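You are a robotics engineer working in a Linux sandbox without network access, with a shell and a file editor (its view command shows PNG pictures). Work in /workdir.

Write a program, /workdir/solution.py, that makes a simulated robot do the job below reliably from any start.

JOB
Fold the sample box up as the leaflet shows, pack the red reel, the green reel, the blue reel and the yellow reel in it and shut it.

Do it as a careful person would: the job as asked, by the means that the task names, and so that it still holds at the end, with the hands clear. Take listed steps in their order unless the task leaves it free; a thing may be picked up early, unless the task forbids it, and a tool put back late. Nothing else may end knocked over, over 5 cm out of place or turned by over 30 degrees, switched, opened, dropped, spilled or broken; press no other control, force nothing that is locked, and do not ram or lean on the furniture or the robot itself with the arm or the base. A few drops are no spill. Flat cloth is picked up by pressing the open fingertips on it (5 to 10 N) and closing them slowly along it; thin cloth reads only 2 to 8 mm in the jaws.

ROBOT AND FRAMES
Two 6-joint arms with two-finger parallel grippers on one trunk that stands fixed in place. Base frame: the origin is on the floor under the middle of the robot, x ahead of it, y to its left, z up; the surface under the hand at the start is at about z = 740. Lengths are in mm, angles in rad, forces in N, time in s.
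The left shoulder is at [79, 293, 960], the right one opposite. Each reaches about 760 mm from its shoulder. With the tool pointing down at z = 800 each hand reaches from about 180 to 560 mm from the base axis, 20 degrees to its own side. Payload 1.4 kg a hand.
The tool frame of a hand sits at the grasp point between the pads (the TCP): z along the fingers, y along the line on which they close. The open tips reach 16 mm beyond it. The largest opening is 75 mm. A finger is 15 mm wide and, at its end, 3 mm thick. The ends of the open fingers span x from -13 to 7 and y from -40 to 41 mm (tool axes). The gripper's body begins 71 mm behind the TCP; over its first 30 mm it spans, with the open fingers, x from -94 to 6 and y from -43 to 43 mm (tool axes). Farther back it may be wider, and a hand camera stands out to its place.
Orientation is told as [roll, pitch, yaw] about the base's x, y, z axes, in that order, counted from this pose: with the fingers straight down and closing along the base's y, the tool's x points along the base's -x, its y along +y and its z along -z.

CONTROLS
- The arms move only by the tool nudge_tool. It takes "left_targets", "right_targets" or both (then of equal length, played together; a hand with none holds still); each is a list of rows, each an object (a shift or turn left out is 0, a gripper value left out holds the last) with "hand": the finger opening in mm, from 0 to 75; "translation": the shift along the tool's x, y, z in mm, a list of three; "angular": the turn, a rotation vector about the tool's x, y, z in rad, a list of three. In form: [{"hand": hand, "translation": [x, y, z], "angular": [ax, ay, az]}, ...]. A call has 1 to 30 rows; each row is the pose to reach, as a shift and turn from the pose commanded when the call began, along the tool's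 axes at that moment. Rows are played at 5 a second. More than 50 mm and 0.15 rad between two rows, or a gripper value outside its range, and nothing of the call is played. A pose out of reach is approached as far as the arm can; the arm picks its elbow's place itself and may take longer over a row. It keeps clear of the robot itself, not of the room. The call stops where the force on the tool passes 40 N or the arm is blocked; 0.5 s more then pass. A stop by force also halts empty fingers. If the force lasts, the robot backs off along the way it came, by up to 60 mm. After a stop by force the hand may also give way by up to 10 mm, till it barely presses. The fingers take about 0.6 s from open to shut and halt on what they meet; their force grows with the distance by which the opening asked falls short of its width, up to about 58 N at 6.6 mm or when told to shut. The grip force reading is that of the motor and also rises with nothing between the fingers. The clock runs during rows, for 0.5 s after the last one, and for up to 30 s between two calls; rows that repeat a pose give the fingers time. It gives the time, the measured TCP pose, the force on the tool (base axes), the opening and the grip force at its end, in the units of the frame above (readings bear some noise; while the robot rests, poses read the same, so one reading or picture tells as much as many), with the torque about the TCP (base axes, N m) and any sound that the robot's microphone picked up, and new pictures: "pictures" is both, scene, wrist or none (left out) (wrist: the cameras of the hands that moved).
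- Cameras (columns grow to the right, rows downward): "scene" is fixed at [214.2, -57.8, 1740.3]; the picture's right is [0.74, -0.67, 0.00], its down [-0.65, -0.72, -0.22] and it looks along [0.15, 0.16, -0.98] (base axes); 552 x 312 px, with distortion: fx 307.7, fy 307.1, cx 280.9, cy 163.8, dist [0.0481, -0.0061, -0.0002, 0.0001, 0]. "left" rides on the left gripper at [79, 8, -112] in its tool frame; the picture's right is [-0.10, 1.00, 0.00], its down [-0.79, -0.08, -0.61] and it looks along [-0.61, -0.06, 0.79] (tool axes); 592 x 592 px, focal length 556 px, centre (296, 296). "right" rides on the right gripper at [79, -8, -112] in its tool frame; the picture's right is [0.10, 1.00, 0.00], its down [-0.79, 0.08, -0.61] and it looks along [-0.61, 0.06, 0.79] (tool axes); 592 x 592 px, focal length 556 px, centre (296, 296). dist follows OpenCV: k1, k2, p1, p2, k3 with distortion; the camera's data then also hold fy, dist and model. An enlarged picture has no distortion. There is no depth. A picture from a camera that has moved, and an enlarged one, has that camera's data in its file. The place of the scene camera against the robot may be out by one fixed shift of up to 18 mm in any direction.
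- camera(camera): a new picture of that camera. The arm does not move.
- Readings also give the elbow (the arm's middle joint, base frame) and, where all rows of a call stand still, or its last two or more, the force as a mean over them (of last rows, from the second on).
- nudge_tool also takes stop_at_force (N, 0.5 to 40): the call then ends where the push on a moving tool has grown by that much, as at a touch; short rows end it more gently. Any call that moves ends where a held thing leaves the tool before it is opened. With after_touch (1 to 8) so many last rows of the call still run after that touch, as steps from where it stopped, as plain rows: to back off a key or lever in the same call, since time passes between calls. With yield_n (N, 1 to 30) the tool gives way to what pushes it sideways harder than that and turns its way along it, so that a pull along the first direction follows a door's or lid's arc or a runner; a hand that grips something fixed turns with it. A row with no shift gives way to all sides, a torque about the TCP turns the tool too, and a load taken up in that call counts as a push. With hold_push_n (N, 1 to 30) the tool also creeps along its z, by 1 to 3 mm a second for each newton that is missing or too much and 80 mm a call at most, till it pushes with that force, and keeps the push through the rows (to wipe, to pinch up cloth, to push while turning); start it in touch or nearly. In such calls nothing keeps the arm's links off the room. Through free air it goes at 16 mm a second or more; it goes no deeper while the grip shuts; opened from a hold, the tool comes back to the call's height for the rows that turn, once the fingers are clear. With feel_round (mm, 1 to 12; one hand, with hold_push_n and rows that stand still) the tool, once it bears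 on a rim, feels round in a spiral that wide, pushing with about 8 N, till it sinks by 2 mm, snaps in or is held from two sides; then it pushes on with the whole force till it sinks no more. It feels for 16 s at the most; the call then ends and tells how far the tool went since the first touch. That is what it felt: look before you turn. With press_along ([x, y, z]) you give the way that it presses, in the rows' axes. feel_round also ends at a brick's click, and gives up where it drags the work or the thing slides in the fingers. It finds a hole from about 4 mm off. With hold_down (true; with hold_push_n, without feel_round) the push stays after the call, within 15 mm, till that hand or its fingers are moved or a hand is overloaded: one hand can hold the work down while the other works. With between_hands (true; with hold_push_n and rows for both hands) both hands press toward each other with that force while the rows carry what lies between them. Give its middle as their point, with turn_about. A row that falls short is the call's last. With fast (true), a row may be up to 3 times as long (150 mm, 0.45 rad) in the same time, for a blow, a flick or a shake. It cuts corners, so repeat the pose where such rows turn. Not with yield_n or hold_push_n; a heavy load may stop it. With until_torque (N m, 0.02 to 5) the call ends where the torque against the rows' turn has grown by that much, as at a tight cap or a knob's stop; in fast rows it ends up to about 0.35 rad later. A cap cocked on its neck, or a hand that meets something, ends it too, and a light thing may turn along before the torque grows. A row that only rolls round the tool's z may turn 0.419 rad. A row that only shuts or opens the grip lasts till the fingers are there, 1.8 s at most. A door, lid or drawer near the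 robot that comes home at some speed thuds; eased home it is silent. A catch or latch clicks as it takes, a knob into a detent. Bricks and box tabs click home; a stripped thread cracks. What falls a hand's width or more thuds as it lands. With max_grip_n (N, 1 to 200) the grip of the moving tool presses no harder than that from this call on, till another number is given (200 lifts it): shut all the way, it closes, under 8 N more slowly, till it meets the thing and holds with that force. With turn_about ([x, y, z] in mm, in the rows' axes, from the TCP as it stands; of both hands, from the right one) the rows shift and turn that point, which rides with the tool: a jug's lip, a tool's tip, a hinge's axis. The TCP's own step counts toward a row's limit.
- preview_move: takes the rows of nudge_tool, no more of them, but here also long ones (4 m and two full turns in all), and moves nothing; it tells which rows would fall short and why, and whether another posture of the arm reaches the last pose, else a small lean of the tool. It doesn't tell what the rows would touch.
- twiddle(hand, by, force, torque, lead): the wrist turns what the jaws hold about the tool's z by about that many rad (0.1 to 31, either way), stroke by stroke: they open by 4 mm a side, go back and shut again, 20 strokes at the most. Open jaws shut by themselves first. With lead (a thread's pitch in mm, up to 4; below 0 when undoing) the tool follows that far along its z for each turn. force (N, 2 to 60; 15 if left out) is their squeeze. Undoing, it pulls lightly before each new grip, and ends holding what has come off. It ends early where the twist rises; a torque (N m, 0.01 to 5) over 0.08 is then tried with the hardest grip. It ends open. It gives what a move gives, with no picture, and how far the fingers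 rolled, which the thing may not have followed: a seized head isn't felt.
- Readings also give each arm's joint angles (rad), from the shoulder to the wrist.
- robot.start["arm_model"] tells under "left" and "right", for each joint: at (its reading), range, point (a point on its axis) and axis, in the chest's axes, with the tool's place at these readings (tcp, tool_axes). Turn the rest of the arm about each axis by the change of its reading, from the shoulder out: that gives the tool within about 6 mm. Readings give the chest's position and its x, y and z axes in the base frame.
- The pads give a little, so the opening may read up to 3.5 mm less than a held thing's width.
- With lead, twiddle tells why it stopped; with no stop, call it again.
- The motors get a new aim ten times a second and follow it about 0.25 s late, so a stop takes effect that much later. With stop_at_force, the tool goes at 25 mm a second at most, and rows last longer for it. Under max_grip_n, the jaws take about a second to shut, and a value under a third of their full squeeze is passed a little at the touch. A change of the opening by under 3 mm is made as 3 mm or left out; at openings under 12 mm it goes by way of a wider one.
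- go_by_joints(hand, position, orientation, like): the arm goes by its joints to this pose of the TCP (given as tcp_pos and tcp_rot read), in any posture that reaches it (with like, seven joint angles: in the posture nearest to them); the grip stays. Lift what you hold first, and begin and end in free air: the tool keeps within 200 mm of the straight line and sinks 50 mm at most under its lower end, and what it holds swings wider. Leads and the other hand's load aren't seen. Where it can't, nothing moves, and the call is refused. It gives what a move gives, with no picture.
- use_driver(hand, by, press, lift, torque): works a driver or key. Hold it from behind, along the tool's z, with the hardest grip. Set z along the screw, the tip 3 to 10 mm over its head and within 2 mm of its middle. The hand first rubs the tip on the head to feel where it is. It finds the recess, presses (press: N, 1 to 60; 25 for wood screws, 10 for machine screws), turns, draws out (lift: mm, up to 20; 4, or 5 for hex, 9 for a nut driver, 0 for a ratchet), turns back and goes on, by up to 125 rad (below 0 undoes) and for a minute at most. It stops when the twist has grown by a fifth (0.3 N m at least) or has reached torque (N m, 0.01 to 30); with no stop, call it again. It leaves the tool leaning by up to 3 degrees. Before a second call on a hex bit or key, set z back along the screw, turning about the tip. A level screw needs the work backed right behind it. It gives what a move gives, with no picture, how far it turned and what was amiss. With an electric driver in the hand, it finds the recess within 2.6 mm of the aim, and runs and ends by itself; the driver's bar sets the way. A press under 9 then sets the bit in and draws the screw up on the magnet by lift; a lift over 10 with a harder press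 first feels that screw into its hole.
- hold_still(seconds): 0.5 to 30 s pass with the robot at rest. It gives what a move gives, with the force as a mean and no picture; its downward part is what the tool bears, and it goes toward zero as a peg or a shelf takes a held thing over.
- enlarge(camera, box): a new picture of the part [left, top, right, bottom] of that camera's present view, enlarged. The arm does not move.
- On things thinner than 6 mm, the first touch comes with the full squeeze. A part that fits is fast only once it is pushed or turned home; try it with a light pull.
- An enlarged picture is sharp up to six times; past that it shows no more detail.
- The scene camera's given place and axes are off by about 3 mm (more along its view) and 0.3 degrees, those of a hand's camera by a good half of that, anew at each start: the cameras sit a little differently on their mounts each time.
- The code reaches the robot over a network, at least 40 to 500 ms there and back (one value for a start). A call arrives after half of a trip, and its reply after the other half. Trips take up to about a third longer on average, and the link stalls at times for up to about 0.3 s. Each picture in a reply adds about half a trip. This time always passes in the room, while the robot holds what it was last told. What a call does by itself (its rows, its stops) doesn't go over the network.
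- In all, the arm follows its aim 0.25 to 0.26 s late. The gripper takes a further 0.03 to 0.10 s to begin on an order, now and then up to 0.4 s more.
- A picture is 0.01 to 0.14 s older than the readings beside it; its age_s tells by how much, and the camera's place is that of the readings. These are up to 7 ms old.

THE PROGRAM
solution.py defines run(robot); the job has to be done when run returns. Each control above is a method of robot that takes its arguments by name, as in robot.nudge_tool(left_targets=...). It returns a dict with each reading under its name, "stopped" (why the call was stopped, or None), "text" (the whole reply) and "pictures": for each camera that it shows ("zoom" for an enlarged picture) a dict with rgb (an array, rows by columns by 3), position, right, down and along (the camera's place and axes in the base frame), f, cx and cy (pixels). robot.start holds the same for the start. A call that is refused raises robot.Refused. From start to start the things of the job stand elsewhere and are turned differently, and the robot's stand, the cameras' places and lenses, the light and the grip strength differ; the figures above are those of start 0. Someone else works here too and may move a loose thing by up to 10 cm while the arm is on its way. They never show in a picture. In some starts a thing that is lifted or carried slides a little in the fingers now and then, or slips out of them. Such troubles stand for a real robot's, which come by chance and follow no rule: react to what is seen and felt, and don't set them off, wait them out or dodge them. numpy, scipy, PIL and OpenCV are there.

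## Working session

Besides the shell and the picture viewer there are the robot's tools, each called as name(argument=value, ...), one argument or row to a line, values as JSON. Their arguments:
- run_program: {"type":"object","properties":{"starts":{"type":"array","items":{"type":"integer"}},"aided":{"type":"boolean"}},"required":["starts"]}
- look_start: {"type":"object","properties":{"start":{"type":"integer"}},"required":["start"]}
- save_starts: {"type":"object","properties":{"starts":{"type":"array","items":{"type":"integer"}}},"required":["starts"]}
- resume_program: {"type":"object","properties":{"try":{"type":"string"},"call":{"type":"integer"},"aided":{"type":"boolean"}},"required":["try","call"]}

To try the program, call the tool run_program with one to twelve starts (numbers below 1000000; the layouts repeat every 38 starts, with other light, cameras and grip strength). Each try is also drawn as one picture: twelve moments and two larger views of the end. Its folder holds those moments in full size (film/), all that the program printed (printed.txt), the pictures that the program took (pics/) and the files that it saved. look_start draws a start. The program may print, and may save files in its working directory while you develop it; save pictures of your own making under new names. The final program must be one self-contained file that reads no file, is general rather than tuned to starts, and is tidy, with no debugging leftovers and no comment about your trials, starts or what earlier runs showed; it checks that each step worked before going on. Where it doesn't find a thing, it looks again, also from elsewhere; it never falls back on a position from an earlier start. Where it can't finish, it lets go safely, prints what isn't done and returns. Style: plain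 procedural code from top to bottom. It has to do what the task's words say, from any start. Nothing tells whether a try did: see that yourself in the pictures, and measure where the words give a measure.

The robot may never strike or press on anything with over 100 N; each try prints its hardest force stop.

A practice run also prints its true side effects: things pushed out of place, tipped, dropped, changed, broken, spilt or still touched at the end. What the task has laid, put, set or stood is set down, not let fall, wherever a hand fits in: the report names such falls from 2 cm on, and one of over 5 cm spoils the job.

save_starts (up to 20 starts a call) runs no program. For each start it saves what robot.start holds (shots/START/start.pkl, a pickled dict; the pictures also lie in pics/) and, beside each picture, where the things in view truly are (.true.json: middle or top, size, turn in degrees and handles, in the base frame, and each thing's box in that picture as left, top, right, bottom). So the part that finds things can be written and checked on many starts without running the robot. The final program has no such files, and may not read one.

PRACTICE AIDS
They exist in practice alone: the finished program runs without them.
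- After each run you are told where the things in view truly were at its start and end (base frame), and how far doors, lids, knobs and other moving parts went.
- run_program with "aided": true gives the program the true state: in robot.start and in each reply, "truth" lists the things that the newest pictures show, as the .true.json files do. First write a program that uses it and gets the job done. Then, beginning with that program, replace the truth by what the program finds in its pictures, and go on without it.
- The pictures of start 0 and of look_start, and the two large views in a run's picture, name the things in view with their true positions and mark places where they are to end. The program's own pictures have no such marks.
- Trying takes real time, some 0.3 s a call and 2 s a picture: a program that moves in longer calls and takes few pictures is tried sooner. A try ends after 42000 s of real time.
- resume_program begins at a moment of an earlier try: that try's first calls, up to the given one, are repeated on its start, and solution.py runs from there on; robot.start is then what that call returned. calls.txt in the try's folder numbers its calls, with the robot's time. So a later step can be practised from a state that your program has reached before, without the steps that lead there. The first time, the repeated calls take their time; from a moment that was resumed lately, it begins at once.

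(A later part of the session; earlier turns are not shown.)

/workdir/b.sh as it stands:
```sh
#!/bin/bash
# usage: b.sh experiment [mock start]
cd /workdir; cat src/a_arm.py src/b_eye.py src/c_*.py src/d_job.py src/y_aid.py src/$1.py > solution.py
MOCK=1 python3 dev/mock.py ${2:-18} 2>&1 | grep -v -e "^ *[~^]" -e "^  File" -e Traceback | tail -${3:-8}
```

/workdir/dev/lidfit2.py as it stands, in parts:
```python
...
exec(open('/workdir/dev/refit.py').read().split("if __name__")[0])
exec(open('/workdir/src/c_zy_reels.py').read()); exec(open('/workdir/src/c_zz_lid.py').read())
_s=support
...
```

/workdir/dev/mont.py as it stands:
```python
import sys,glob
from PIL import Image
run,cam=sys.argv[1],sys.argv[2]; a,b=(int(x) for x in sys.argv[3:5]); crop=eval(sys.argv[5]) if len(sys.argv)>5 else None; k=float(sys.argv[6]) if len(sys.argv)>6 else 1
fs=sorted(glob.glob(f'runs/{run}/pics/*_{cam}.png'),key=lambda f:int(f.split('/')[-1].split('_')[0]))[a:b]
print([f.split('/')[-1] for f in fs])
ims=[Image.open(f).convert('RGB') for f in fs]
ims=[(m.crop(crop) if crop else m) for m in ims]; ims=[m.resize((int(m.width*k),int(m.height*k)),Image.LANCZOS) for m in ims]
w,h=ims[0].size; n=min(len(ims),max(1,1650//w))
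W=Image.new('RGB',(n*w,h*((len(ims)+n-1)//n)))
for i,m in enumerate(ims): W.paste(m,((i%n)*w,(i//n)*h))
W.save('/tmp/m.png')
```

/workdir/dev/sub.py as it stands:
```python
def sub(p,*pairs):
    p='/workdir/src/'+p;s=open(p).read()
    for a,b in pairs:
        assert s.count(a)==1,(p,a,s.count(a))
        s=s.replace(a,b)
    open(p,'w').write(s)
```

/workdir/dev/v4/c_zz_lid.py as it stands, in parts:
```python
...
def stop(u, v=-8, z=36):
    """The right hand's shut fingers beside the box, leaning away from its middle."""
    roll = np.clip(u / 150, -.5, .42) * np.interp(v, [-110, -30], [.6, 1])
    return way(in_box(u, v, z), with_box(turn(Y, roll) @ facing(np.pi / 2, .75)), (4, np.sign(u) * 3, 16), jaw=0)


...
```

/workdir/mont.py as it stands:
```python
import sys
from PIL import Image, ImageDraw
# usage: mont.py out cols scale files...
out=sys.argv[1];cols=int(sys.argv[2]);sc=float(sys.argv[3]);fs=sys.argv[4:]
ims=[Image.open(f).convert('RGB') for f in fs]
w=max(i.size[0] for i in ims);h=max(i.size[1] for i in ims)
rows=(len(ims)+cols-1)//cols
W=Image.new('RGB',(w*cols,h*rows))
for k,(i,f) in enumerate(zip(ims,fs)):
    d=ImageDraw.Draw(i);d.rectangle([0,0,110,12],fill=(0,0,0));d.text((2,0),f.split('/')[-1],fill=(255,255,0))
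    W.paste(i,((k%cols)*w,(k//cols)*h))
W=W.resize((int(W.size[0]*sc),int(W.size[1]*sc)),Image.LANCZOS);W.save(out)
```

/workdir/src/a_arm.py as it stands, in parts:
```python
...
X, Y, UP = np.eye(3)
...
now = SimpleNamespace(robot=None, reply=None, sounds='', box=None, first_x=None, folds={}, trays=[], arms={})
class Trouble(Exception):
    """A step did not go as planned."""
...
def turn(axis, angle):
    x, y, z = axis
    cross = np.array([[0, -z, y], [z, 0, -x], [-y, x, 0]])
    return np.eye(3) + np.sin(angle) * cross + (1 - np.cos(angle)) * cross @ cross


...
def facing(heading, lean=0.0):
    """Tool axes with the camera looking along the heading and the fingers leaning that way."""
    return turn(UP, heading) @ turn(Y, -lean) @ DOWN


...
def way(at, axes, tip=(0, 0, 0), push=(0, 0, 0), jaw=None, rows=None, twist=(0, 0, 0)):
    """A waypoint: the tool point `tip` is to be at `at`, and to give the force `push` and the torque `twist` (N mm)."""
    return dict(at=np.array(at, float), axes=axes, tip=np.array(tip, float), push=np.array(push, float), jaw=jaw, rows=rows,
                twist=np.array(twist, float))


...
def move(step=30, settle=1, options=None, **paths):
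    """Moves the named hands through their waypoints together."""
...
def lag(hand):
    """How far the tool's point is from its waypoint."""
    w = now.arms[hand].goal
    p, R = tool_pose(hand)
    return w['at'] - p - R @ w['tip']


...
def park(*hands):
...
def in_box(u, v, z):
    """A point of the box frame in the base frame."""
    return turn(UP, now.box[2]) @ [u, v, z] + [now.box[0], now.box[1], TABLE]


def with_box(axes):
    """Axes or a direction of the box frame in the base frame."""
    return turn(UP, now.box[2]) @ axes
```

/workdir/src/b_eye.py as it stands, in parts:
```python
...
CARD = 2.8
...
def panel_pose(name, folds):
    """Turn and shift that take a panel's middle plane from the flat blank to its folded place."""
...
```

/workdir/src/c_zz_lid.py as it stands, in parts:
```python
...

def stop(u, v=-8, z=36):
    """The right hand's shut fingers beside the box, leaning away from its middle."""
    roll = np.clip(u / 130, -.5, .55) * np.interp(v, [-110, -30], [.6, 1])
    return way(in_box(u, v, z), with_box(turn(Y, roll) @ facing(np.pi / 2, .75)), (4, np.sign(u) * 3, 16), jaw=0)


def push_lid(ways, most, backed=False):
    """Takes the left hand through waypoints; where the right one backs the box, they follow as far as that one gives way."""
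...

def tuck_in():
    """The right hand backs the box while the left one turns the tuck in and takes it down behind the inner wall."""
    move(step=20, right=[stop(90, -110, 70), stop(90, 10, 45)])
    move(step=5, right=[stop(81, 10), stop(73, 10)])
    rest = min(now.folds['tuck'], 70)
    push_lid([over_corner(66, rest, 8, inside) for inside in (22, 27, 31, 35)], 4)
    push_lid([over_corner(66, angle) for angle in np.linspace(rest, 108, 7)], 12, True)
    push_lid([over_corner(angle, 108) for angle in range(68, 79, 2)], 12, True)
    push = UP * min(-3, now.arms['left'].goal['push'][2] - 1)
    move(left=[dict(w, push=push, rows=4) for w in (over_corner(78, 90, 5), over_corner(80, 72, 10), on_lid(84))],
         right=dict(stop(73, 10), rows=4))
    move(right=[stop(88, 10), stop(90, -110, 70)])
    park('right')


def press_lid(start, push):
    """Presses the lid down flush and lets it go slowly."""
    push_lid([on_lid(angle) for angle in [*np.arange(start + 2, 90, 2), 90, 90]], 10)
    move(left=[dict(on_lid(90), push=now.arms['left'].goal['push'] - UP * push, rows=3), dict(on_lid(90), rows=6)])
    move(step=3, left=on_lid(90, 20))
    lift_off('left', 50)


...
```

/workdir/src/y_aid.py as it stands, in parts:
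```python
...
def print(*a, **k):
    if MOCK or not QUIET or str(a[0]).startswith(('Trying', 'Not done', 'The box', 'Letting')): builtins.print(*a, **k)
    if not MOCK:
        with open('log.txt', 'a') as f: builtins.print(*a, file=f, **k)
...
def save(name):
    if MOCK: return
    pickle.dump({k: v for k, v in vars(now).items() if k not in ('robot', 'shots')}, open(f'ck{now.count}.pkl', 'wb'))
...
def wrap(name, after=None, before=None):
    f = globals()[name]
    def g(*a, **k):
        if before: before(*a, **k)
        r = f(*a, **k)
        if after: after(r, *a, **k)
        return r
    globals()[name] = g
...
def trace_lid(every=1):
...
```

View /tmp/m.png

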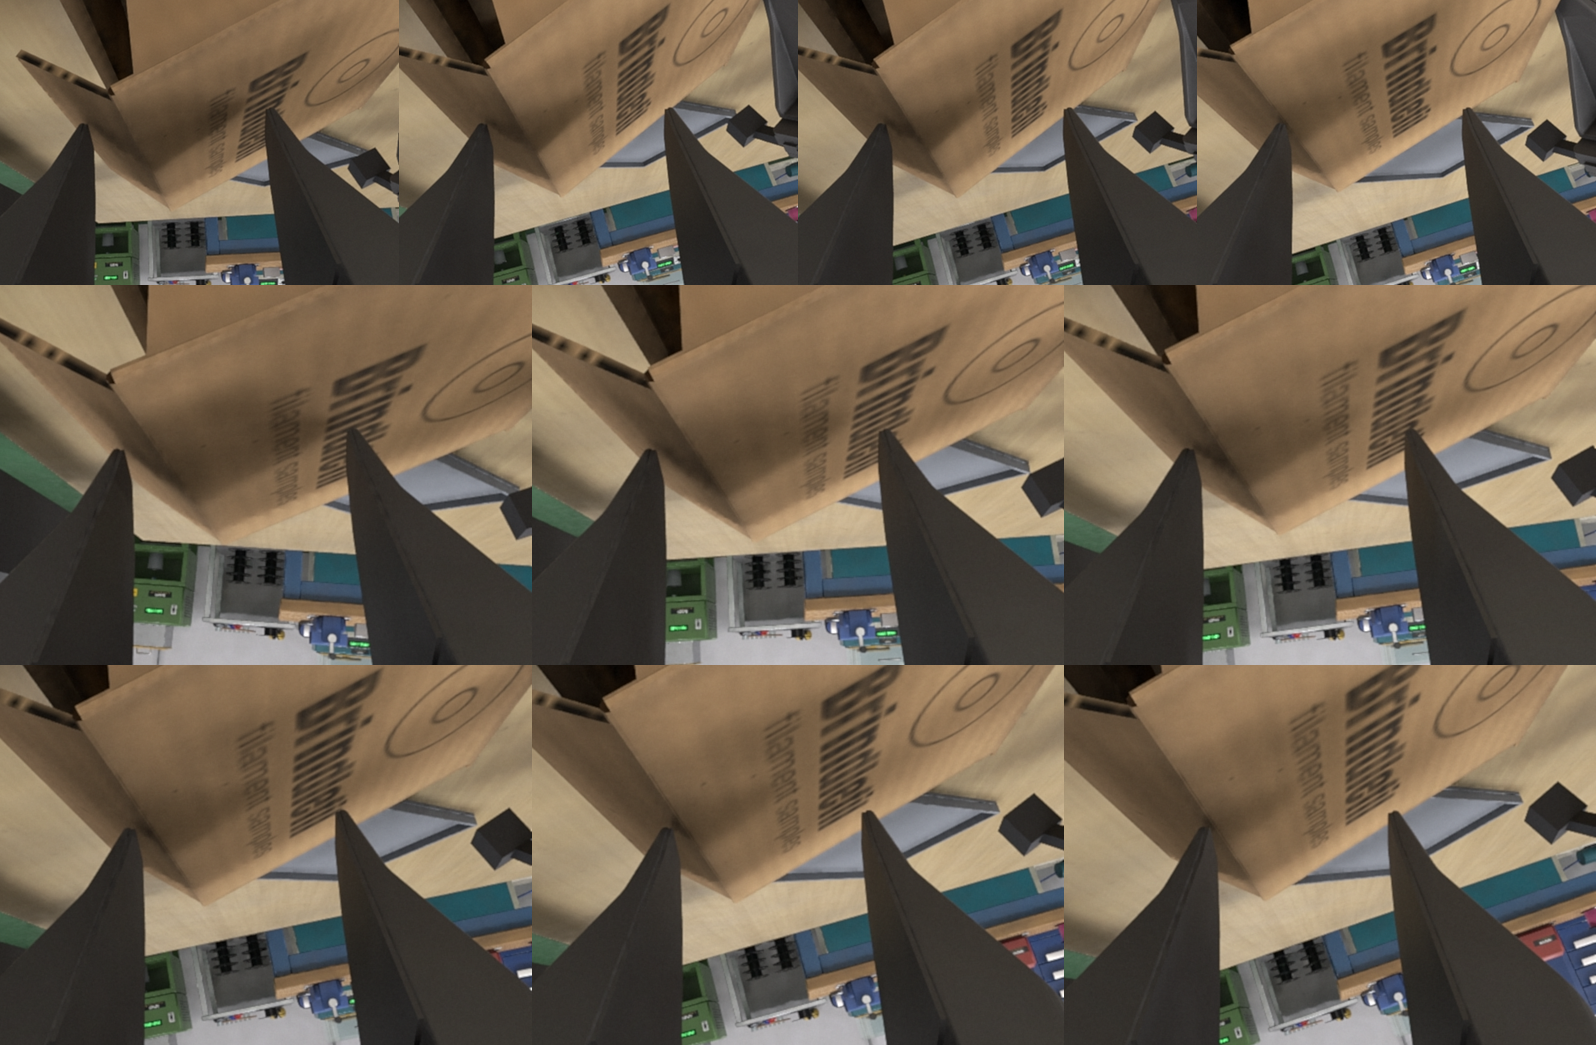

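```bash
cd /workdir; cp dev/c_zz_lid_edge.txt src/c_zz_lid.py; python3 - <<'E'
import sys; sys.path.insert(0,'dev')
from sub import sub
sub('c_zz_lid.py',("np.clip(u / 150, -.5, .42)","np.clip(u / 130, -.5, .55)"),
 ("def over_corner(lid, tuck, inside=56, along=25","def over_corner(lid, tuck, along=25, inside=42"),
 ("[250.7 - 56, 14,","[250.7 - 42, 14,"),
 ("""    rest = min(now.folds['tuck'], 70)
    push_lid([over_corner(64, rest, inside, along, -X * clear) for inside, along, clear in ((22, 40, 16), (26, 46, 15), (35, 46, 6))], 4)
    push_lid([over_corner(64, angle, np.interp(angle, [50, 74, 106], [40, 51, 56]), np.interp(angle, [74, 106], [46, 25]))
              for angle in np.linspace(rest, 106, 10)], 14, True)
""","""    push_lid([over_corner(64, 62, along, inside, -X * clear) for along, inside, clear in ((40, 24, 18), (46, 33, 13), (46, 42, 6))], 4)
    push_lid([over_corner(64, angle, np.interp(angle, [80, 106], [46, 25])) for angle in np.linspace(64, 106, 8)], 14, True)
"""))
E
GAP=25 ./b.sh e1 10 20
```

```text
mock ok 32 calls
```

resume_program(
  try="136_start10",
  call=748,
  aided=true,
)

```text
start 10: the program ran to its end; ended at 1913 s after 57 calls; force stops 0; side effects: sample box left dust is still touched; sample box flap is still touched; picture: runs/139_start10/film.png
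truly, at the start (base frame, mm): sample box middle [304.0, -37.0, 741.0], turned -108.0 degrees; reel middle [270.0, 273.0, 754.0], turned 176.0 degrees; sample box inside top [306.0, -37.0, 743.0], turned -108.0 degrees; reel middle [263.0, 183.0, 754.0], turned 176.0 degrees; reel middle [388.0, -281.0, 754.0], turned -134.0 degrees; reel middle [453.0, -343.0, 754.0], turned -134.0 degrees; sample box left side middle [337.0, 64.0, 741.0], turned to -0.0 degrees (shut 90.0, open 0.0); sample box left front ear middle [244.0, 94.0, 741.0], turned to -0.0 degrees (shut 90.0, open 0.0); sample box left back ear middle [427.0, 34.0, 741.0], turned to 0.0 degrees (shut 90.0, open 0.0); first sample tray middle [266.0, 228.0, 746.0], turned 176.0 degrees; sample box front wall middle [213.0, -7.0, 741.0], turned to -0.0 degrees (shut 90.0, open 0.0); sample box wall top middle [187.0, 1.0, 741.0], turned to -0.0 degrees (shut 90.0, open 0.0); sample box back wall middle [395.0, -67.0, 741.0], turned to -0.0 degrees (shut 90.0, open 0.0); sample box right side middle [271.0, -137.0, 741.0], turned to -0.0 degrees (shut 90.0, open 0.0); sample box right back ear middle [362.0, -167.0, 741.0], turned to 0.0 degrees (shut 90.0, open 0.0); sample box inner wall middle [161.0, 10.0, 741.0], turned to 0.0 degrees (shut 90.0, open 0.0)
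truly, at the end (base frame, mm): sample box middle [207.0, -14.0, 741.0], turned -91.0 degrees; reel middle [227.0, 24.0, 753.0], turned -105.0 degrees; sample box inside top [208.0, -14.0, 743.0], turned -91.0 degrees; reel middle [173.0, 26.0, 753.0], turned -118.0 degrees; reel middle [231.0, -43.0, 753.0], turned -140.0 degrees; reel middle [176.0, -46.0, 753.0], turned -120.0 degrees; sample box left lid wing middle [315.0, 63.0, 814.0], turned to 82.0 degrees (shut 90.0, open 0.0); sample box lid middle [331.0, -17.0, 810.0], turned to 84.2 degrees (shut 90.0, open 0.0); sample box left back ear middle [277.0, 39.0, 766.0], turned to 87.3 degrees (shut 90.0, open 0.0); sample box lid flap middle [317.0, -17.0, 883.0], turned to 73.3 degrees (shut 90.0, open 0.0); sample box back wall middle [302.0, -16.0, 742.0], turned to 1.9 degrees (shut 90.0, open 0.0); sample box right back ear middle [275.0, -71.0, 766.0], turned to 86.2 degrees (shut 90.0, open 0.0); sample box left side middle [209.0, 68.0, 766.0], turned to 89.9 degrees (shut 90.0, open 0.0); sample box right lid wing middle [311.0, -93.0, 814.0], turned to 91.7 degrees (shut 90.0, open 0.0); sample box right side middle [205.0, -96.0, 766.0], turned to 89.0 degrees (shut 90.0, open 0.0); first sample tray middle [266.0, 228.0, 746.0], turned 176.0 degrees
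truly, parts that move: sample box left side turns from 90 (shut) to 0 (open) degrees: -0 at the start, -0 to 89.9 on the way, 89.9 at the end; sample box left front ear turns from 90 (shut) to 0 (open) degrees: -0 at the start, -0 to -0 on the way, -0 at the end; sample box left back ear turns from 90 (shut) to 0 (open) degrees: 0 at the start, 0 to 87.3 on the way, 87.3 at the end; sample box front wall turns from 90 (shut) to 0 (open) degrees: -0 at the start, -0 to 89.4 on the way, 89.4 at the end; sample box wall top turns from 90 (shut) to 0 (open) degrees: -0 at the start, -0 to 87.1 on the way, 87.1 at the end; sample box back wall turns from 90 (shut) to 0 (open) degrees: -0 at the start, -0 to 1.9 on the way, 1.9 at the end; sample box right side turns from 90 (shut) to 0 (open) degrees: -0 at the start, -0 to 89 on the way, 89 at the end; sample box right back ear turns from 90 (shut) to 0 (open) degrees: 0 at the start, 0 to 86.2 on the way, 86.2 at the end
```

```bash
cd /workdir; cut -c1-200 runs/139_start10/log.txt
```

```text
2 [-0. -0. -1.] 0.0 [0, 61, 55] #759 l e[5,-3,6] F[-2,1,4] o74.5 g2 r e[-2,-1,-4] F[9,2,0] o0.8 g0 | 365,2,741 y1 t0 
0 [-2.  0. -3.] 1.0 [0, 61, 60] #764 l e[12,-5,6] F[2,0,5] o70.6 g6 r e[-1,1,0] F[3,1,-2] o0.8 g0 | 364,0,741 y2 t0 
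   TEXT 765 ['stopped in row 2 (left hand): the held thing left the tool; the commanded pose is now the measured one']
1 [-2. -2. -8.] 0.0 [0, 61, 56] #770 l e[7,-2,4] F[1,1,7] o69.0 g11 r e[-1,1,0] F[8,2,-1] o0.8 g0 | 359,-1,741 y1 t0 
   TEXT 771 ['stopped in row 2 (left hand): the held thing left the tool; the commanded pose is now the measured one']
2 [ -2.  -3. -12.] 0.0 [0, 51, 51] #776 l e[4,-2,5] F[1,2,9] o66.7 g12 r e[-2,0,-1] F[2,1,-1] o0.8 g0 | 358,-3,741 y1 t0 
3 [ -2.  -4. -13.] 0.0 [0, 54, 55] #781 l e[7,-3,5] F[2,0,10] o64.7 g14 r e[0,0,0] F[3,1,-2] o0.8 g0 | 357,-3,741 y2 t0 
   TEXT 782 ['stopped in row 2 (left hand): the held thing left the tool; the commanded pose is now the measured one']
4 [ -3.  -4. -13.] 0.0 [0, 48, 52] #787 l e[11,-3,8] F[0,4,12] o62.0 g16 r e[1,0,2] F[3,0,0] o0.8 g0 | 356,-6,741 y2 t0 
   TEXT 788 ['stopped in row 2 (left hand): the held thing left the tool; the commanded pose is now the measured one']
5 [ -5.  -3. -13.] -1.0 [0, 49, 51] #793 l e[16,-5,10] F[0,2,12] o56.2 g16 r e[-1,-2,0] F[-5,-2,0] o0.8 g0 | 350,-13,741 y2 t0 
   TEXT 794 ['stopped in row 2 (left hand): the held thing left the tool; the commanded pose is now the measured one']
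6 [ -5.  -3. -13.] -0.0 [0, 54, 56] #799 l e[15,-10,12] F[3,2,13] o51.1 g17 r e[-1,-1,-5] F[-2,0,0] o0.8 g0 | 330,-20,741 y1 t0 
   TEXT 800 ['stopped in row 2 (left hand): the held thing left the tool; the commanded pose is now the measured one']
7 [  1.  -4. -11.] 0.0 [2, 84, 73] #804 l e[-27,14,-26] F[-3,2,3] o44.5 g1 r e[-1,0,-1] F[10,3,-2] o0.8 g0 | 207,-14,741 y-1 t0 
the lid has caught on something
end #805 | 207,-14,741 y-1 t0 rbe=86
```

```bash
cd /workdir; python3 dev/mont.py 139_start10 left 0 8 "(0,0,592,440)" .69
```

```text
['822_left.png', '827_left.png', '833_left.png', '839_left.png', '844_left.png', '850_left.png', '856_left.png', '862_left.png']
```

View /tmp/m.png

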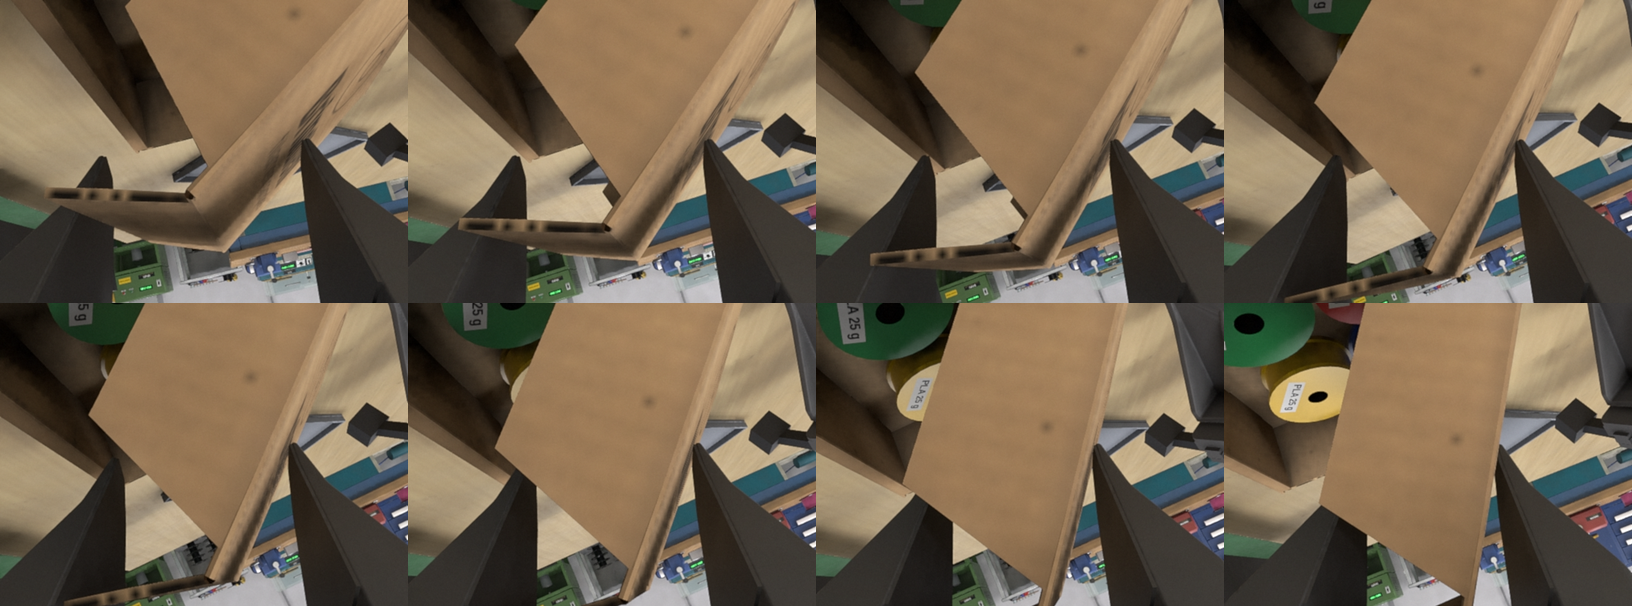

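```bash
cd /workdir; python3 - <<'E'
import sys; sys.path.insert(0,'dev')
from sub import sub
p='src/c_zz_lid.py'; s=open(p).read()
a=s.index('def over_corner'); b=s.index('def stop(')
s=s[:a]+'''def over_corner(lid, tuck, inside=38, along=27, up=0):
    """The left hand's far fingertip on the lid, so far inside its end, and the near one so far along the tuck."""
    folds = {'back': 90, 'lid': lid, 'tuck': tuck}
    far, near = (R @ [250.7 + offset, 18, -CARD / 2] + shift
                 for offset, (R, shift) in ((-inside, panel_pose('lid', folds)), (along, panel_pose('tuck', folds))))
    du, _, dz = far - near - UP * up
    jaw = np.hypot(du, dz)
    return way(in_box(*near) + UP * up, with_box(turn(Y, -np.arctan2(dz, du)) @ facing(-np.pi / 2, .7)), (4, -jaw / 2, 16), jaw=jaw)


def on_lid(lid, up=0):
    """The left hand's far fingertip on the lid, with the near one clear of the front wall."""
    R, shift = panel_pose('lid', {'back': 90, 'lid': lid})
    axes = with_box(turn(Y, .12) @ facing(-np.pi / 2, .65))
    return way(in_box(*(R @ [250.7 - 38, 18, -CARD / 2] + shift + UP * up)), axes, (4, 33, 16), jaw=66)


'''+s[b:]
a=s.index('def tuck_in'); b=s.index('def press_lid')
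s=s[:a]+'''def tuck_in():
    """The right hand backs the box while the left one turns the tuck in and takes it down behind the inner wall."""
    push = now.arms['left'].goal['push']
    move(left=[dict(over_corner(67, 68, 20, 31, up), push=push, rows=3) for up in (9, 0)])
    move(step=20, right=[stop(90, -110, 70), stop(90, 10, 45)])
    move(step=5, right=[stop(81, 10), stop(73, 10)])
    push_lid([over_corner(66, *pose) for pose in np.linspace((74, 22, 31), (104, 38, 28), 6)], 12, True)
    for tuck in 110, 120, 130:
        push_lid([over_corner(lid, tuck) for lid in range(66, 79, 2)], 12, True)
        if lag('left')[2] > -6:
            break
    else:
        raise Trouble('the tuck does not go in')
    push = UP * min(-3, now.arms['left'].goal['push'][2] - 1)
    move(left=[dict(w, push=push, rows=4) for w in (over_corner(78, 90, up=5), over_corner(80, 72, up=10), on_lid(84))],
         right=dict(stop(73, 10), rows=4))
    move(right=[stop(88, 10), stop(90, -110, 70)])
    park('right')


'''+s[b:]
open(p,'w').write(s)
E
GAP=25 ./b.sh e1 10 20
```

```text
mock ok 27 calls
```

resume_program(
  try="136_start10",
  call=748,
  aided=true,
)

```text
start 10: the program ran to its end; ended at 1923 s after 58 calls; force stops 0; side effects: none; picture: runs/140_start10/film.png
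truly, at the start (base frame, mm): sample box middle [304.0, -37.0, 741.0], turned -108.0 degrees; reel middle [270.0, 273.0, 754.0], turned 176.0 degrees; sample box inside top [306.0, -37.0, 743.0], turned -108.0 degrees; reel middle [263.0, 183.0, 754.0], turned 176.0 degrees; reel middle [388.0, -281.0, 754.0], turned -134.0 degrees; reel middle [453.0, -343.0, 754.0], turned -134.0 degrees; sample box left side middle [337.0, 64.0, 741.0], turned to -0.0 degrees (shut 90.0, open 0.0); sample box left front ear middle [244.0, 94.0, 741.0], turned to -0.0 degrees (shut 90.0, open 0.0); sample box left back ear middle [427.0, 34.0, 741.0], turned to 0.0 degrees (shut 90.0, open 0.0); first sample tray middle [266.0, 228.0, 746.0], turned 176.0 degrees; sample box front wall middle [213.0, -7.0, 741.0], turned to -0.0 degrees (shut 90.0, open 0.0); sample box wall top middle [187.0, 1.0, 741.0], turned to -0.0 degrees (shut 90.0, open 0.0); sample box back wall middle [395.0, -67.0, 741.0], turned to -0.0 degrees (shut 90.0, open 0.0); sample box right side middle [271.0, -137.0, 741.0], turned to -0.0 degrees (shut 90.0, open 0.0); sample box right back ear middle [362.0, -167.0, 741.0], turned to 0.0 degrees (shut 90.0, open 0.0); sample box inner wall middle [161.0, 10.0, 741.0], turned to 0.0 degrees (shut 90.0, open 0.0)
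truly, at the end (base frame, mm): sample box middle [330.0, 12.0, 741.0], turned -94.0 degrees; reel middle [372.0, 43.0, 753.0], turned -112.0 degrees; sample box inside top [332.0, 12.0, 743.0], turned -94.0 degrees; reel middle [318.0, 45.0, 753.0], turned -119.0 degrees; reel middle [367.0, -25.0, 753.0], turned -142.0 degrees; reel middle [313.0, -22.0, 753.0], turned -130.0 degrees; first sample tray middle [266.0, 228.0, 746.0], turned 176.0 degrees; second sample tray middle [421.0, -312.0, 746.0], turned -134.0 degrees; sample box left side middle [336.0, 93.0, 766.0], turned to 89.9 degrees (shut 90.0, open 0.0); sample box left lid wing middle [404.0, 84.0, 843.0], turned to 90.5 degrees (shut 90.0, open 0.0); sample box right lid wing middle [393.0, -69.0, 843.0], turned to 91.3 degrees (shut 90.0, open 0.0); sample box right side middle [324.0, -70.0, 766.0], turned to 89.0 degrees (shut 90.0, open 0.0); sample box wall top middle [262.0, 17.0, 790.0], turned to 87.1 degrees (shut 90.0, open 0.0); sample box lid flap middle [386.0, 8.0, 919.0], turned to 44.0 degrees (shut 90.0, open 0.0); sample box front wall middle [258.0, 17.0, 766.0], turned to 89.4 degrees (shut 90.0, open 0.0); sample box inner wall middle [266.0, 17.0, 766.0], turned to 92.1 degrees (shut 90.0, open 0.0)
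truly, parts that move: sample box left side turns from 90 (shut) to 0 (open) degrees: -0 at the start, -0 to 89.9 on the way, 89.9 at the end; sample box left front ear turns from 90 (shut) to 0 (open) degrees: -0 at the start, -0 to -0 on the way, -0 at the end; sample box left back ear turns from 90 (shut) to 0 (open) degrees: 0 at the start, 0 to 0 on the way, 0 at the end; sample box front wall turns from 90 (shut) to 0 (open) degrees: -0 at the start, -0 to 89.4 on the way, 89.4 at the end; sample box wall top turns from 90 (shut) to 0 (open) degrees: -0 at the start, -0 to 87.1 on the way, 87.1 at the end; sample box back wall turns from 90 (shut) to 0 (open) degrees: -0 at the start, -0 to 90.5 on the way, 81.1 at the end; sample box right side turns from 90 (shut) to 0 (open) degrees: -0 at the start, -0 to 89 on the way, 89 at the end; sample box right back ear turns from 90 (shut) to 0 (open) degrees: 0 at the start, 0 to 0 on the way, 0 at the end
```

```bash
cd /workdir; cut -c1-200 runs/140_start10/log.txt
```

```text
0 [ 1.  0. -0.] 1.0 [86, 77, 61] #755 l e[0,0,0] F[-2,0,1] o42.5 g0 r e[0,1,2] F[3,1,-1] o0.8 g0 | 370,3,741 y2 t0 
1 [ 1.  0. -0.] 1.0 [86, 81, 56] #757 l e[-1,0,-3] F[-4,1,2] o42.5 g0 r e[1,0,1] F[8,3,-1] o0.8 g0 | 370,3,741 y2 t0 
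2 [0. 1. 1.] 0.0 [86, 80, 55] #759 l e[0,-3,2] F[-4,1,1] o42.5 g0 r e[0,1,2] F[6,2,-2] o0.4 g0 | 371,3,741 y2 t0 
3 [0. 2. 1.] 0.0 [86, 81, 55] #761 l e[-2,1,0] F[-5,1,2] o42.5 g1 r e[0,0,1] F[5,2,0] o0.4 g0 | 371,3,741 y2 t0 
4 [ 2.  1. -0.] -0.0 [86, 82, 55] #765 l e[-4,1,-2] F[-6,2,1] o42.5 g1 r e[4,2,4] F[-8,-2,0] o0.4 g0 | 376,5,741 y0 t0 
5 [3. 1. 0.] -2.0 [86, 82, 55] #769 l e[-6,0,-2] F[-8,0,2] o42.9 g2 r e[8,1,1] F[10,4,0] o0.4 g0 | 380,5,741 y-2 t0 
0 [ 2. -0. -1.] -3.0 [89, 69, 54] #773 l e[22,1,9] F[3,-1,-1] o39.8 g0 r e[-14,-2,4] F[8,2,0] o0.8 g0 | 358,4,741 y-5 t0 
1 [-0. -1. -2.] -0.0 [90, 77, 54] #776 l e[1,-1,1] F[1,0,0] o39.8 g0 r e[-2,3,-3] F[12,3,-1] o0.8 g0 | 357,4,741 y-5 t0 
2 [-0. -1. -2.] -0.0 [90, 79, 54] #778 l e[-2,-2,2] F[0,0,5] o39.8 g0 r e[-4,0,-3] F[-5,-2,0] o0.8 g0 | 357,4,741 y-5 t0 
3 [ 0. -1. -3.] 0.0 [90, 84, 47] #780 l e[-1,-1,-3] F[1,1,4] o39.8 g0 r e[-1,1,-4] F[4,2,-1] o0.8 g0 | 357,4,741 y-5 t0 
4 [-0.  0. -0.] 0.0 [90, 84, 46] #782 l e[2,-2,1] F[1,1,4] o39.8 g0 r e[-3,-1,-3] F[-4,0,0] o0.8 g0 | 357,4,741 y-5 t0 
5 [-1.  0. -1.] 1.0 [90, 86, 36] #786 l e[3,-3,3] F[-1,1,5] o39.8 g0 r e[-1,-1,-2] F[-1,-1,-1] o0.8 g0 | 357,4,741 y-5 t0 
6 [ 0. -0. -4.] 1.0 [88, 89, 19] #790 l e[5,-4,6] F[-1,2,9] o39.8 g0 r e[1,0,2] F[-4,-1,-1] o0.8 g0 | 357,4,741 y-5 t0 
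in #794 l e[-4,10,-10] F[-2,1,5] o66.3 g0 | 330,12,741 y-3 t0 back=90 lid=86 tuck=32
3 [-0. -1. -1.] 0.0 [88, 87, 37] #801 l e[-1,-1,1] F[0,1,5] o66.3 g0 r e[-1,0,-1] F[3,1,1] o74.9 g0 | 330,11,741 y-3 t0 
end #806 | 330,12,741 y-4 t0 back=81 lid=52 tuck=44
```

```bash
cd /workdir; cat src/e0.py; cat > src/e2.py <<'E'
QUIET = True
_run = run
def run(robot):
    trace_lid()
    wrap('swing_lid', lambda r: (save(''), print('ck', now.count)))
    _run(robot)
E
./b.sh e2 10 8
```

```text
if not MOCK:
    for n, hs in (('break_crease', ()), ('sweep', ()), ('break_ear', ()), ('break_front', ()), ('roll_front', ('right',)), ('turn_inner_down', ('left',)), ('set_tabs', ()), ('swing_lid', ('left',)), ('tuck_in', ('left',))):
        wrap(n, lambda r, *a, n=n, hs=hs: state('    ' + n, *hs))
CHEAT = False
QUIET = True
   ARMS 691 3 [[346.0, 36.0, 897.0], [288.0, -16.0, 784.0]] ([(3, -22, -25, 20), (3, -84, 65, -62)], [309.0, 6.0, 895.0])
   ARMS 692 2 [[341.0, 36.0, 894.0], [288.0, -16.0, 784.0]] ([(3, -22, -25, 20), (3, -84, 65, -62)], [305.0, 7.0, 891.0])
ck 702
   lean 703 0.05 True [461.  10. 785.] [ 0.42  1.4   0.42  1.36  0.68 -0.93]
   lean 704 0.03 True [458.  10. 782.] [ 0.42  1.42  0.4   1.38  0.68 -0.94]
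   lean 719 0.04 True [459.  10. 776.] [ 0.42  1.42  0.42  1.35  0.68 -0.94]
The box is folded, packed and shut.
mock ok 734 calls
```

run_program(
  starts=[10,12,2,4],
  aided=true,
)

```text
start 10: the program ran to its end; ended at 1925 s after 793 calls; force stops 0; side effects: none; picture: runs/141_start10/film.png
truly, at the start (base frame, mm): sample box middle [304.0, -37.0, 741.0], turned -108.0 degrees; reel middle [270.0, 273.0, 754.0], turned 176.0 degrees; sample box inside top [306.0, -37.0, 743.0], turned -108.0 degrees; reel middle [263.0, 183.0, 754.0], turned 176.0 degrees; reel middle [388.0, -281.0, 754.0], turned -134.0 degrees; reel middle [453.0, -343.0, 754.0], turned -134.0 degrees; sample box left side middle [337.0, 64.0, 741.0], turned to -0.0 degrees (shut 90.0, open 0.0); sample box left front ear middle [244.0, 94.0, 741.0], turned to -0.0 degrees (shut 90.0, open 0.0); sample box left back ear middle [427.0, 34.0, 741.0], turned to 0.0 degrees (shut 90.0, open 0.0); first sample tray middle [266.0, 228.0, 746.0], turned 176.0 degrees; sample box front wall middle [213.0, -7.0, 741.0], turned to -0.0 degrees (shut 90.0, open 0.0); sample box wall top middle [187.0, 1.0, 741.0], turned to -0.0 degrees (shut 90.0, open 0.0); sample box back wall middle [395.0, -67.0, 741.0], turned to -0.0 degrees (shut 90.0, open 0.0); sample box right side middle [271.0, -137.0, 741.0], turned to -0.0 degrees (shut 90.0, open 0.0); sample box right back ear middle [362.0, -167.0, 741.0], turned to 0.0 degrees (shut 90.0, open 0.0); sample box inner wall middle [161.0, 10.0, 741.0], turned to 0.0 degrees (shut 90.0, open 0.0)
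truly, at the end (base frame, mm): sample box middle [372.0, 6.0, 741.0], turned -91.0 degrees; reel middle [356.0, 39.0, 753.0], turned -117.0 degrees; first sample tray middle [266.0, 228.0, 746.0], turned 176.0 degrees; second sample tray middle [421.0, -312.0, 746.0], turned -134.0 degrees; sample box left side middle [372.0, 87.0, 766.0], turned to 90.0 degrees (shut 90.0, open 0.0); sample box left lid wing middle [376.0, 83.0, 773.0], turned to 90.3 degrees (shut 90.0, open 0.0); sample box left front ear middle [304.0, 59.0, 765.0], turned to 89.6 degrees (shut 90.0, open 0.0); sample box right side middle [371.0, -76.0, 766.0], turned to 89.0 degrees (shut 90.0, open 0.0); sample box right lid wing middle [374.0, -71.0, 773.0], turned to 90.0 degrees (shut 90.0, open 0.0); sample box wall top middle [303.0, 6.0, 790.0], turned to 87.2 degrees (shut 90.0, open 0.0); sample box lid flap middle [311.0, 6.0, 774.0], turned to 88.3 degrees (shut 90.0, open 0.0); sample box front wall middle [300.0, 6.0, 766.0], turned to 89.4 degrees (shut 90.0, open 0.0); sample box inner wall middle [307.0, 6.0, 766.0], turned to 91.9 degrees (shut 90.0, open 0.0); sample box lid middle [379.0, 6.0, 791.0], turned to 91.0 degrees (shut 90.0, open 0.0); sample box back wall middle [444.0, 5.0, 766.0], turned to 87.2 degrees (shut 90.0, open 0.0)
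truly, parts that move: sample box left side turns from 90 (shut) to 0 (open) degrees: -0 at the start, -0 to 144.6 on the way, 90 at the end; sample box left front ear turns from 90 (shut) to 0 (open) degrees: -0 at the start, -22.9 to 172 on the way, 89.6 at the end; sample box left back ear turns from 90 (shut) to 0 (open) degrees: 0 at the start, -22.9 to 172 on the way, 89.5 at the end; sample box front wall turns from 90 (shut) to 0 (open) degrees: -0 at the start, -0 to 90.7 on the way, 89.4 at the end; sample box wall top turns from 90 (shut) to 0 (open) degrees: -0 at the start, -0 to 97.9 on the way, 87.2 at the end; sample box back wall turns from 90 (shut) to 0 (open) degrees: -0 at the start, -0.8 to 90.5 on the way, 87.2 at the end; sample box right side turns from 90 (shut) to 0 (open) degrees: -0 at the start, -0 to 144.5 on the way, 89 at the end; sample box right back ear turns from 90 (shut) to 0 (open) degrees: 0 at the start, -22.7 to 172 on the way, 89.5 at the end
The box is folded, packed and shut.

start 12: the program ran to its end; ended at 1946 s after 822 calls; force stops 0; side effects: none; picture: runs/141_start12/film.png
truly, at the start (base frame, mm): sample box middle [312.0, 80.0, 741.0], turned -109.0 degrees; reel middle [314.0, 345.0, 754.0], turned -14.0 degrees; sample box inside top [313.0, 79.0, 743.0], turned -109.0 degrees; reel middle [336.0, 432.0, 754.0], turned -14.0 degrees; reel middle [364.0, -180.0, 754.0], turned -120.0 degrees; reel middle [442.0, -225.0, 754.0], turned -120.0 degrees; sample box right back ear middle [368.0, -51.0, 741.0], turned to 0.0 degrees (shut 90.0, open 0.0); sample box right side middle [278.0, -21.0, 741.0], turned to -0.0 degrees (shut 90.0, open 0.0); sample box left front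 ear middle [253.0, 211.0, 741.0], turned to -0.0 degrees (shut 90.0, open 0.0); sample box left side middle [345.0, 180.0, 741.0], turned to -0.0 degrees (shut 90.0, open 0.0); sample box right lid wing middle [461.0, -71.0, 741.0], turned to 0.0 degrees (shut 90.0, open 0.0); sample box back wall middle [402.0, 49.0, 741.0], turned to -0.0 degrees (shut 90.0, open 0.0); second sample tray middle [403.0, -203.0, 746.0], turned -120.0 degrees; sample box right front ear middle [186.0, 11.0, 741.0], turned to -0.0 degrees (shut 90.0, open 0.0); first sample tray middle [325.0, 389.0, 746.0], turned -14.0 degrees; sample box left back ear middle [435.0, 149.0, 741.0], turned to 0.0 degrees (shut 90.0, open 0.0)
truly, at the end (base frame, mm): sample box middle [361.0, 9.0, 741.0], turned -95.0 degrees; first sample tray middle [325.0, 389.0, 746.0], turned -14.0 degrees; second sample tray middle [403.0, -203.0, 746.0], turned -120.0 degrees; sample box left front ear middle [297.0, 67.0, 765.0], turned to 89.6 degrees (shut 90.0, open 0.0); sample box left side middle [368.0, 90.0, 766.0], turned to 90.2 degrees (shut 90.0, open 0.0); sample box left lid wing middle [371.0, 85.0, 773.0], turned to 90.4 degrees (shut 90.0, open 0.0); sample box right side middle [354.0, -72.0, 766.0], turned to 89.9 degrees (shut 90.0, open 0.0); sample box wall top middle [293.0, 15.0, 790.0], turned to 86.8 degrees (shut 90.0, open 0.0); sample box lid flap middle [301.0, 14.0, 773.0], turned to 88.1 degrees (shut 90.0, open 0.0); sample box front wall middle [289.0, 15.0, 766.0], turned to 89.4 degrees (shut 90.0, open 0.0); sample box inner wall middle [296.0, 14.0, 766.0], turned to 92.3 degrees (shut 90.0, open 0.0); sample box lid middle [368.0, 9.0, 791.0], turned to 91.2 degrees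 (shut 90.0, open 0.0); sample box back wall middle [433.0, 3.0, 766.0], turned to 87.2 degrees (shut 90.0, open 0.0)
truly, parts that move: sample box right back ear turns from 90 (shut) to 0 (open) degrees: 0 at the start, -28.2 to 172 on the way, 89.4 at the end; sample box right side turns from 90 (shut) to 0 (open) degrees: -0 at the start, -0 to 147 on the way, 89.9 at the end; sample box left front ear turns from 90 (shut) to 0 (open) degrees: -0 at the start, -27 to 172 on the way, 89.6 at the end; sample box left side turns from 90 (shut) to 0 (open) degrees: -0 at the start, -0 to 146 on the way, 90.2 at the end; sample box right lid wing turns from 90 (shut) to 0 (open) degrees: 0 at the start, 0 to 160.4 on the way, 90.9 at the end; sample box back wall turns from 90 (shut) to 0 (open) degrees: -0 at the start, -1 to 90.5 on the way, 87.2 at the end; sample box right front ear turns from 90 (shut) to 0 (open) degrees: -0 at the start, -28.3 to 172 on the way, 89.6 at the end; sample box left back ear turns from 90 (shut) to 0 (open) degrees: 0 at the start, -27 to 172 on the way, 89.5 at the end
The box is folded, packed and shut.

start 2: the program ran to its end; ended at 2037 s after 792 calls; force stops 0; side effects: none; picture: runs/141_start2/film.png
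truly, at the start (base frame, mm): sample box middle [369.0, -59.0, 741.0], turned -92.0 degrees; reel middle [281.0, 200.0, 754.0], turned -79.0 degrees; sample box inside top [371.0, -59.0, 743.0], turned -92.0 degrees; reel middle [370.0, 216.0, 754.0], turned -79.0 degrees; reel middle [391.0, -286.0, 754.0], turned -147.0 degrees; reel middle [439.0, -362.0, 754.0], turned -147.0 degrees; sample box left front ear middle [276.0, 51.0, 741.0], turned to -0.0 degrees (shut 90.0, open 0.0); sample box right side middle [365.0, -164.0, 741.0], turned to -0.0 degrees (shut 90.0, open 0.0); sample box right front ear middle [267.0, -160.0, 741.0], turned to -0.0 degrees (shut 90.0, open 0.0); sample box front wall middle [273.0, -55.0, 741.0], turned to -0.0 degrees (shut 90.0, open 0.0); sample box wall top middle [246.0, -54.0, 741.0], turned to -0.0 degrees (shut 90.0, open 0.0); sample box left side middle [373.0, 47.0, 741.0], turned to -0.0 degrees (shut 90.0, open 0.0); sample box inner wall middle [219.0, -53.0, 741.0], turned to 0.0 degrees (shut 90.0, open 0.0); sample box right back ear middle [460.0, -168.0, 741.0], turned to 0.0 degrees (shut 90.0, open 0.0); second sample tray middle [415.0, -324.0, 746.0], turned -147.0 degrees; first sample tray middle [326.0, 208.0, 746.0], turned -79.0 degrees
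truly, at the end (base frame, mm): sample box middle [366.0, 8.0, 741.0], turned -89.0 degrees; sample box inside top [367.0, 8.0, 743.0], turned -89.0 degrees; first sample tray middle [326.0, 208.0, 746.0], turned -79.0 degrees; second sample tray middle [415.0, -324.0, 746.0], turned -147.0 degrees; sample box left side middle [364.0, 90.0, 766.0], turned to 90.1 degrees (shut 90.0, open 0.0); sample box left lid wing middle [368.0, 85.0, 772.0], turned to 90.7 degrees (shut 90.0, open 0.0); sample box left front ear middle [296.0, 59.0, 765.0], turned to 89.6 degrees (shut 90.0, open 0.0); sample box right side middle [368.0, -74.0, 766.0], turned to 89.3 degrees (shut 90.0, open 0.0); sample box right lid wing middle [372.0, -68.0, 772.0], turned to 91.8 degrees (shut 90.0, open 0.0); sample box wall top middle [297.0, 6.0, 790.0], turned to 86.9 degrees (shut 90.0, open 0.0); sample box lid flap middle [306.0, 7.0, 771.0], turned to 87.2 degrees (shut 90.0, open 0.0); sample box front wall middle [294.0, 6.0, 766.0], turned to 89.4 degrees (shut 90.0, open 0.0); sample box inner wall middle [301.0, 6.0, 766.0], turned to 92.3 degrees (shut 90.0, open 0.0); sample box lid middle [373.0, 8.0, 790.0], turned to 92.4 degrees (shut 90.0, open 0.0); sample box back wall middle [438.0, 10.0, 766.0], turned to 87.3 degrees (shut 90.0, open 0.0)
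truly, parts that move: sample box left front ear turns from 90 (shut) to 0 (open) degrees: -0 at the start, -27.9 to 172 on the way, 89.6 at the end; sample box right side turns from 90 (shut) to 0 (open) degrees: -0 at the start, -0 to 144.9 on the way, 89.3 at the end; sample box right front ear turns from 90 (shut) to 0 (open) degrees: -0 at the start, -23.7 to 172 on the way, 89.6 at the end; sample box front wall turns from 90 (shut) to 0 (open) degrees: -0 at the start, -0 to 90.8 on the way, 89.4 at the end; sample box wall top turns from 90 (shut) to 0 (open) degrees: -0 at the start, -0 to 97.6 on the way, 86.9 at the end; sample box left side turns from 90 (shut) to 0 (open) degrees: -0 at the start, -0 to 146.6 on the way, 90.1 at the end; sample box inner wall turns from 90 (shut) to 0 (open) degrees: 0 at the start, 0 to 108.1 on the way, 92.3 at the end; sample box right back ear turns from 90 (shut) to 0 (open) degrees: 0 at the start, -23.7 to 172 on the way, 89.4 at the end
The box is folded, packed and shut.

start 4: the program ran to its end; ended at 2041 s after 792 calls; force stops 1, the hardest at 40 N; side effects: none; picture: runs/141_start4/film.png
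truly, at the start (base frame, mm): sample box middle [379.0, 53.0, 741.0], turned -76.0 degrees; reel middle [453.0, 274.0, 754.0], turned 3.0 degrees; sample box inside top [381.0, 54.0, 743.0], turned -76.0 degrees; reel middle [448.0, 364.0, 754.0], turned 3.0 degrees; reel middle [452.0, -263.0, 754.0], turned -24.0 degrees; reel middle [488.0, -180.0, 754.0], turned -24.0 degrees; sample box right front ear middle [311.0, -73.0, 741.0], turned to -0.0 degrees (shut 90.0, open 0.0); sample box right side middle [405.0, -49.0, 741.0], turned to -0.0 degrees (shut 90.0, open 0.0); sample box left side middle [354.0, 156.0, 741.0], turned to -0.0 degrees (shut 90.0, open 0.0); first sample tray middle [450.0, 319.0, 746.0], turned 3.0 degrees; sample box left back ear middle [446.0, 179.0, 741.0], turned to 0.0 degrees (shut 90.0, open 0.0); sample box front wall middle [286.0, 30.0, 741.0], turned to -0.0 degrees (shut 90.0, open 0.0); sample box wall top middle [260.0, 23.0, 741.0], turned to -0.0 degrees (shut 90.0, open 0.0); sample box inner wall middle [234.0, 17.0, 741.0], turned to 0.0 degrees (shut 90.0, open 0.0); sample box left front ear middle [259.0, 132.0, 741.0], turned to -0.0 degrees (shut 90.0, open 0.0); sample box left lid wing middle [540.0, 192.0, 741.0], turned to 0.0 degrees (shut 90.0, open 0.0)
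truly, at the end (base frame, mm): sample box middle [366.0, 5.0, 741.0], turned -89.0 degrees; sample box inside top [368.0, 5.0, 743.0], turned -89.0 degrees; first sample tray middle [450.0, 319.0, 746.0], turned 3.0 degrees; sample box left side middle [365.0, 87.0, 766.0], turned to 90.1 degrees (shut 90.0, open 0.0); sample box left lid wing middle [370.0, 82.0, 771.0], turned to 90.3 degrees (shut 90.0, open 0.0); sample box left front ear middle [297.0, 56.0, 765.0], turned to 89.6 degrees (shut 90.0, open 0.0); sample box right side middle [367.0, -77.0, 766.0], turned to 89.4 degrees (shut 90.0, open 0.0); second sample tray middle [470.0, -221.0, 746.0], turned -24.0 degrees; sample box right lid wing middle [372.0, -71.0, 771.0], turned to 92.1 degrees (shut 90.0, open 0.0); sample box wall top middle [298.0, 4.0, 790.0], turned to 87.5 degrees (shut 90.0, open 0.0); sample box front wall middle [295.0, 4.0, 766.0], turned to 89.4 degrees (shut 90.0, open 0.0); sample box lid flap middle [306.0, 4.0, 769.0], turned to 86.8 degrees (shut 90.0, open 0.0); sample box inner wall middle [302.0, 4.0, 766.0], turned to 91.7 degrees (shut 90.0, open 0.0); sample box lid middle [374.0, 5.0, 789.0], turned to 92.8 degrees (shut 90.0, open 0.0); sample box back wall middle [439.0, 6.0, 766.0], turned to 87.4 degrees (shut 90.0, open 0.0)
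truly, parts that move: sample box right front ear turns from 90 (shut) to 0 (open) degrees: -0 at the start, -26.5 to 172 on the way, 89.6 at the end; sample box right side turns from 90 (shut) to 0 (open) degrees: -0 at the start, -0 to 145.9 on the way, 89.4 at the end; sample box left side turns from 90 (shut) to 0 (open) degrees: -0 at the start, -0 to 146.4 on the way, 90.1 at the end; sample box left back ear turns from 90 (shut) to 0 (open) degrees: 0 at the start, -27.9 to 172 on the way, 89.6 at the end; sample box front wall turns from 90 (shut) to 0 (open) degrees: -0 at the start, -0 to 90.7 on the way, 89.4 at the end; sample box wall top turns from 90 (shut) to 0 (open) degrees: -0 at the start, -0 to 97.4 on the way, 87.5 at the end; sample box inner wall turns from 90 (shut) to 0 (open) degrees: 0 at the start, 0 to 110.3 on the way, 91.7 at the end; sample box left front ear turns from 90 (shut) to 0 (open) degrees: -0 at the start, -27.9 to 172 on the way, 89.6 at the end
Trying to roll the front wall over: a move was stopped in row 4 (left hand): the force on the tool passed its limit at 40 N (the readings are from after the stop); the commanded pose is now the measured one.
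The box is folded, packed and shut.
```

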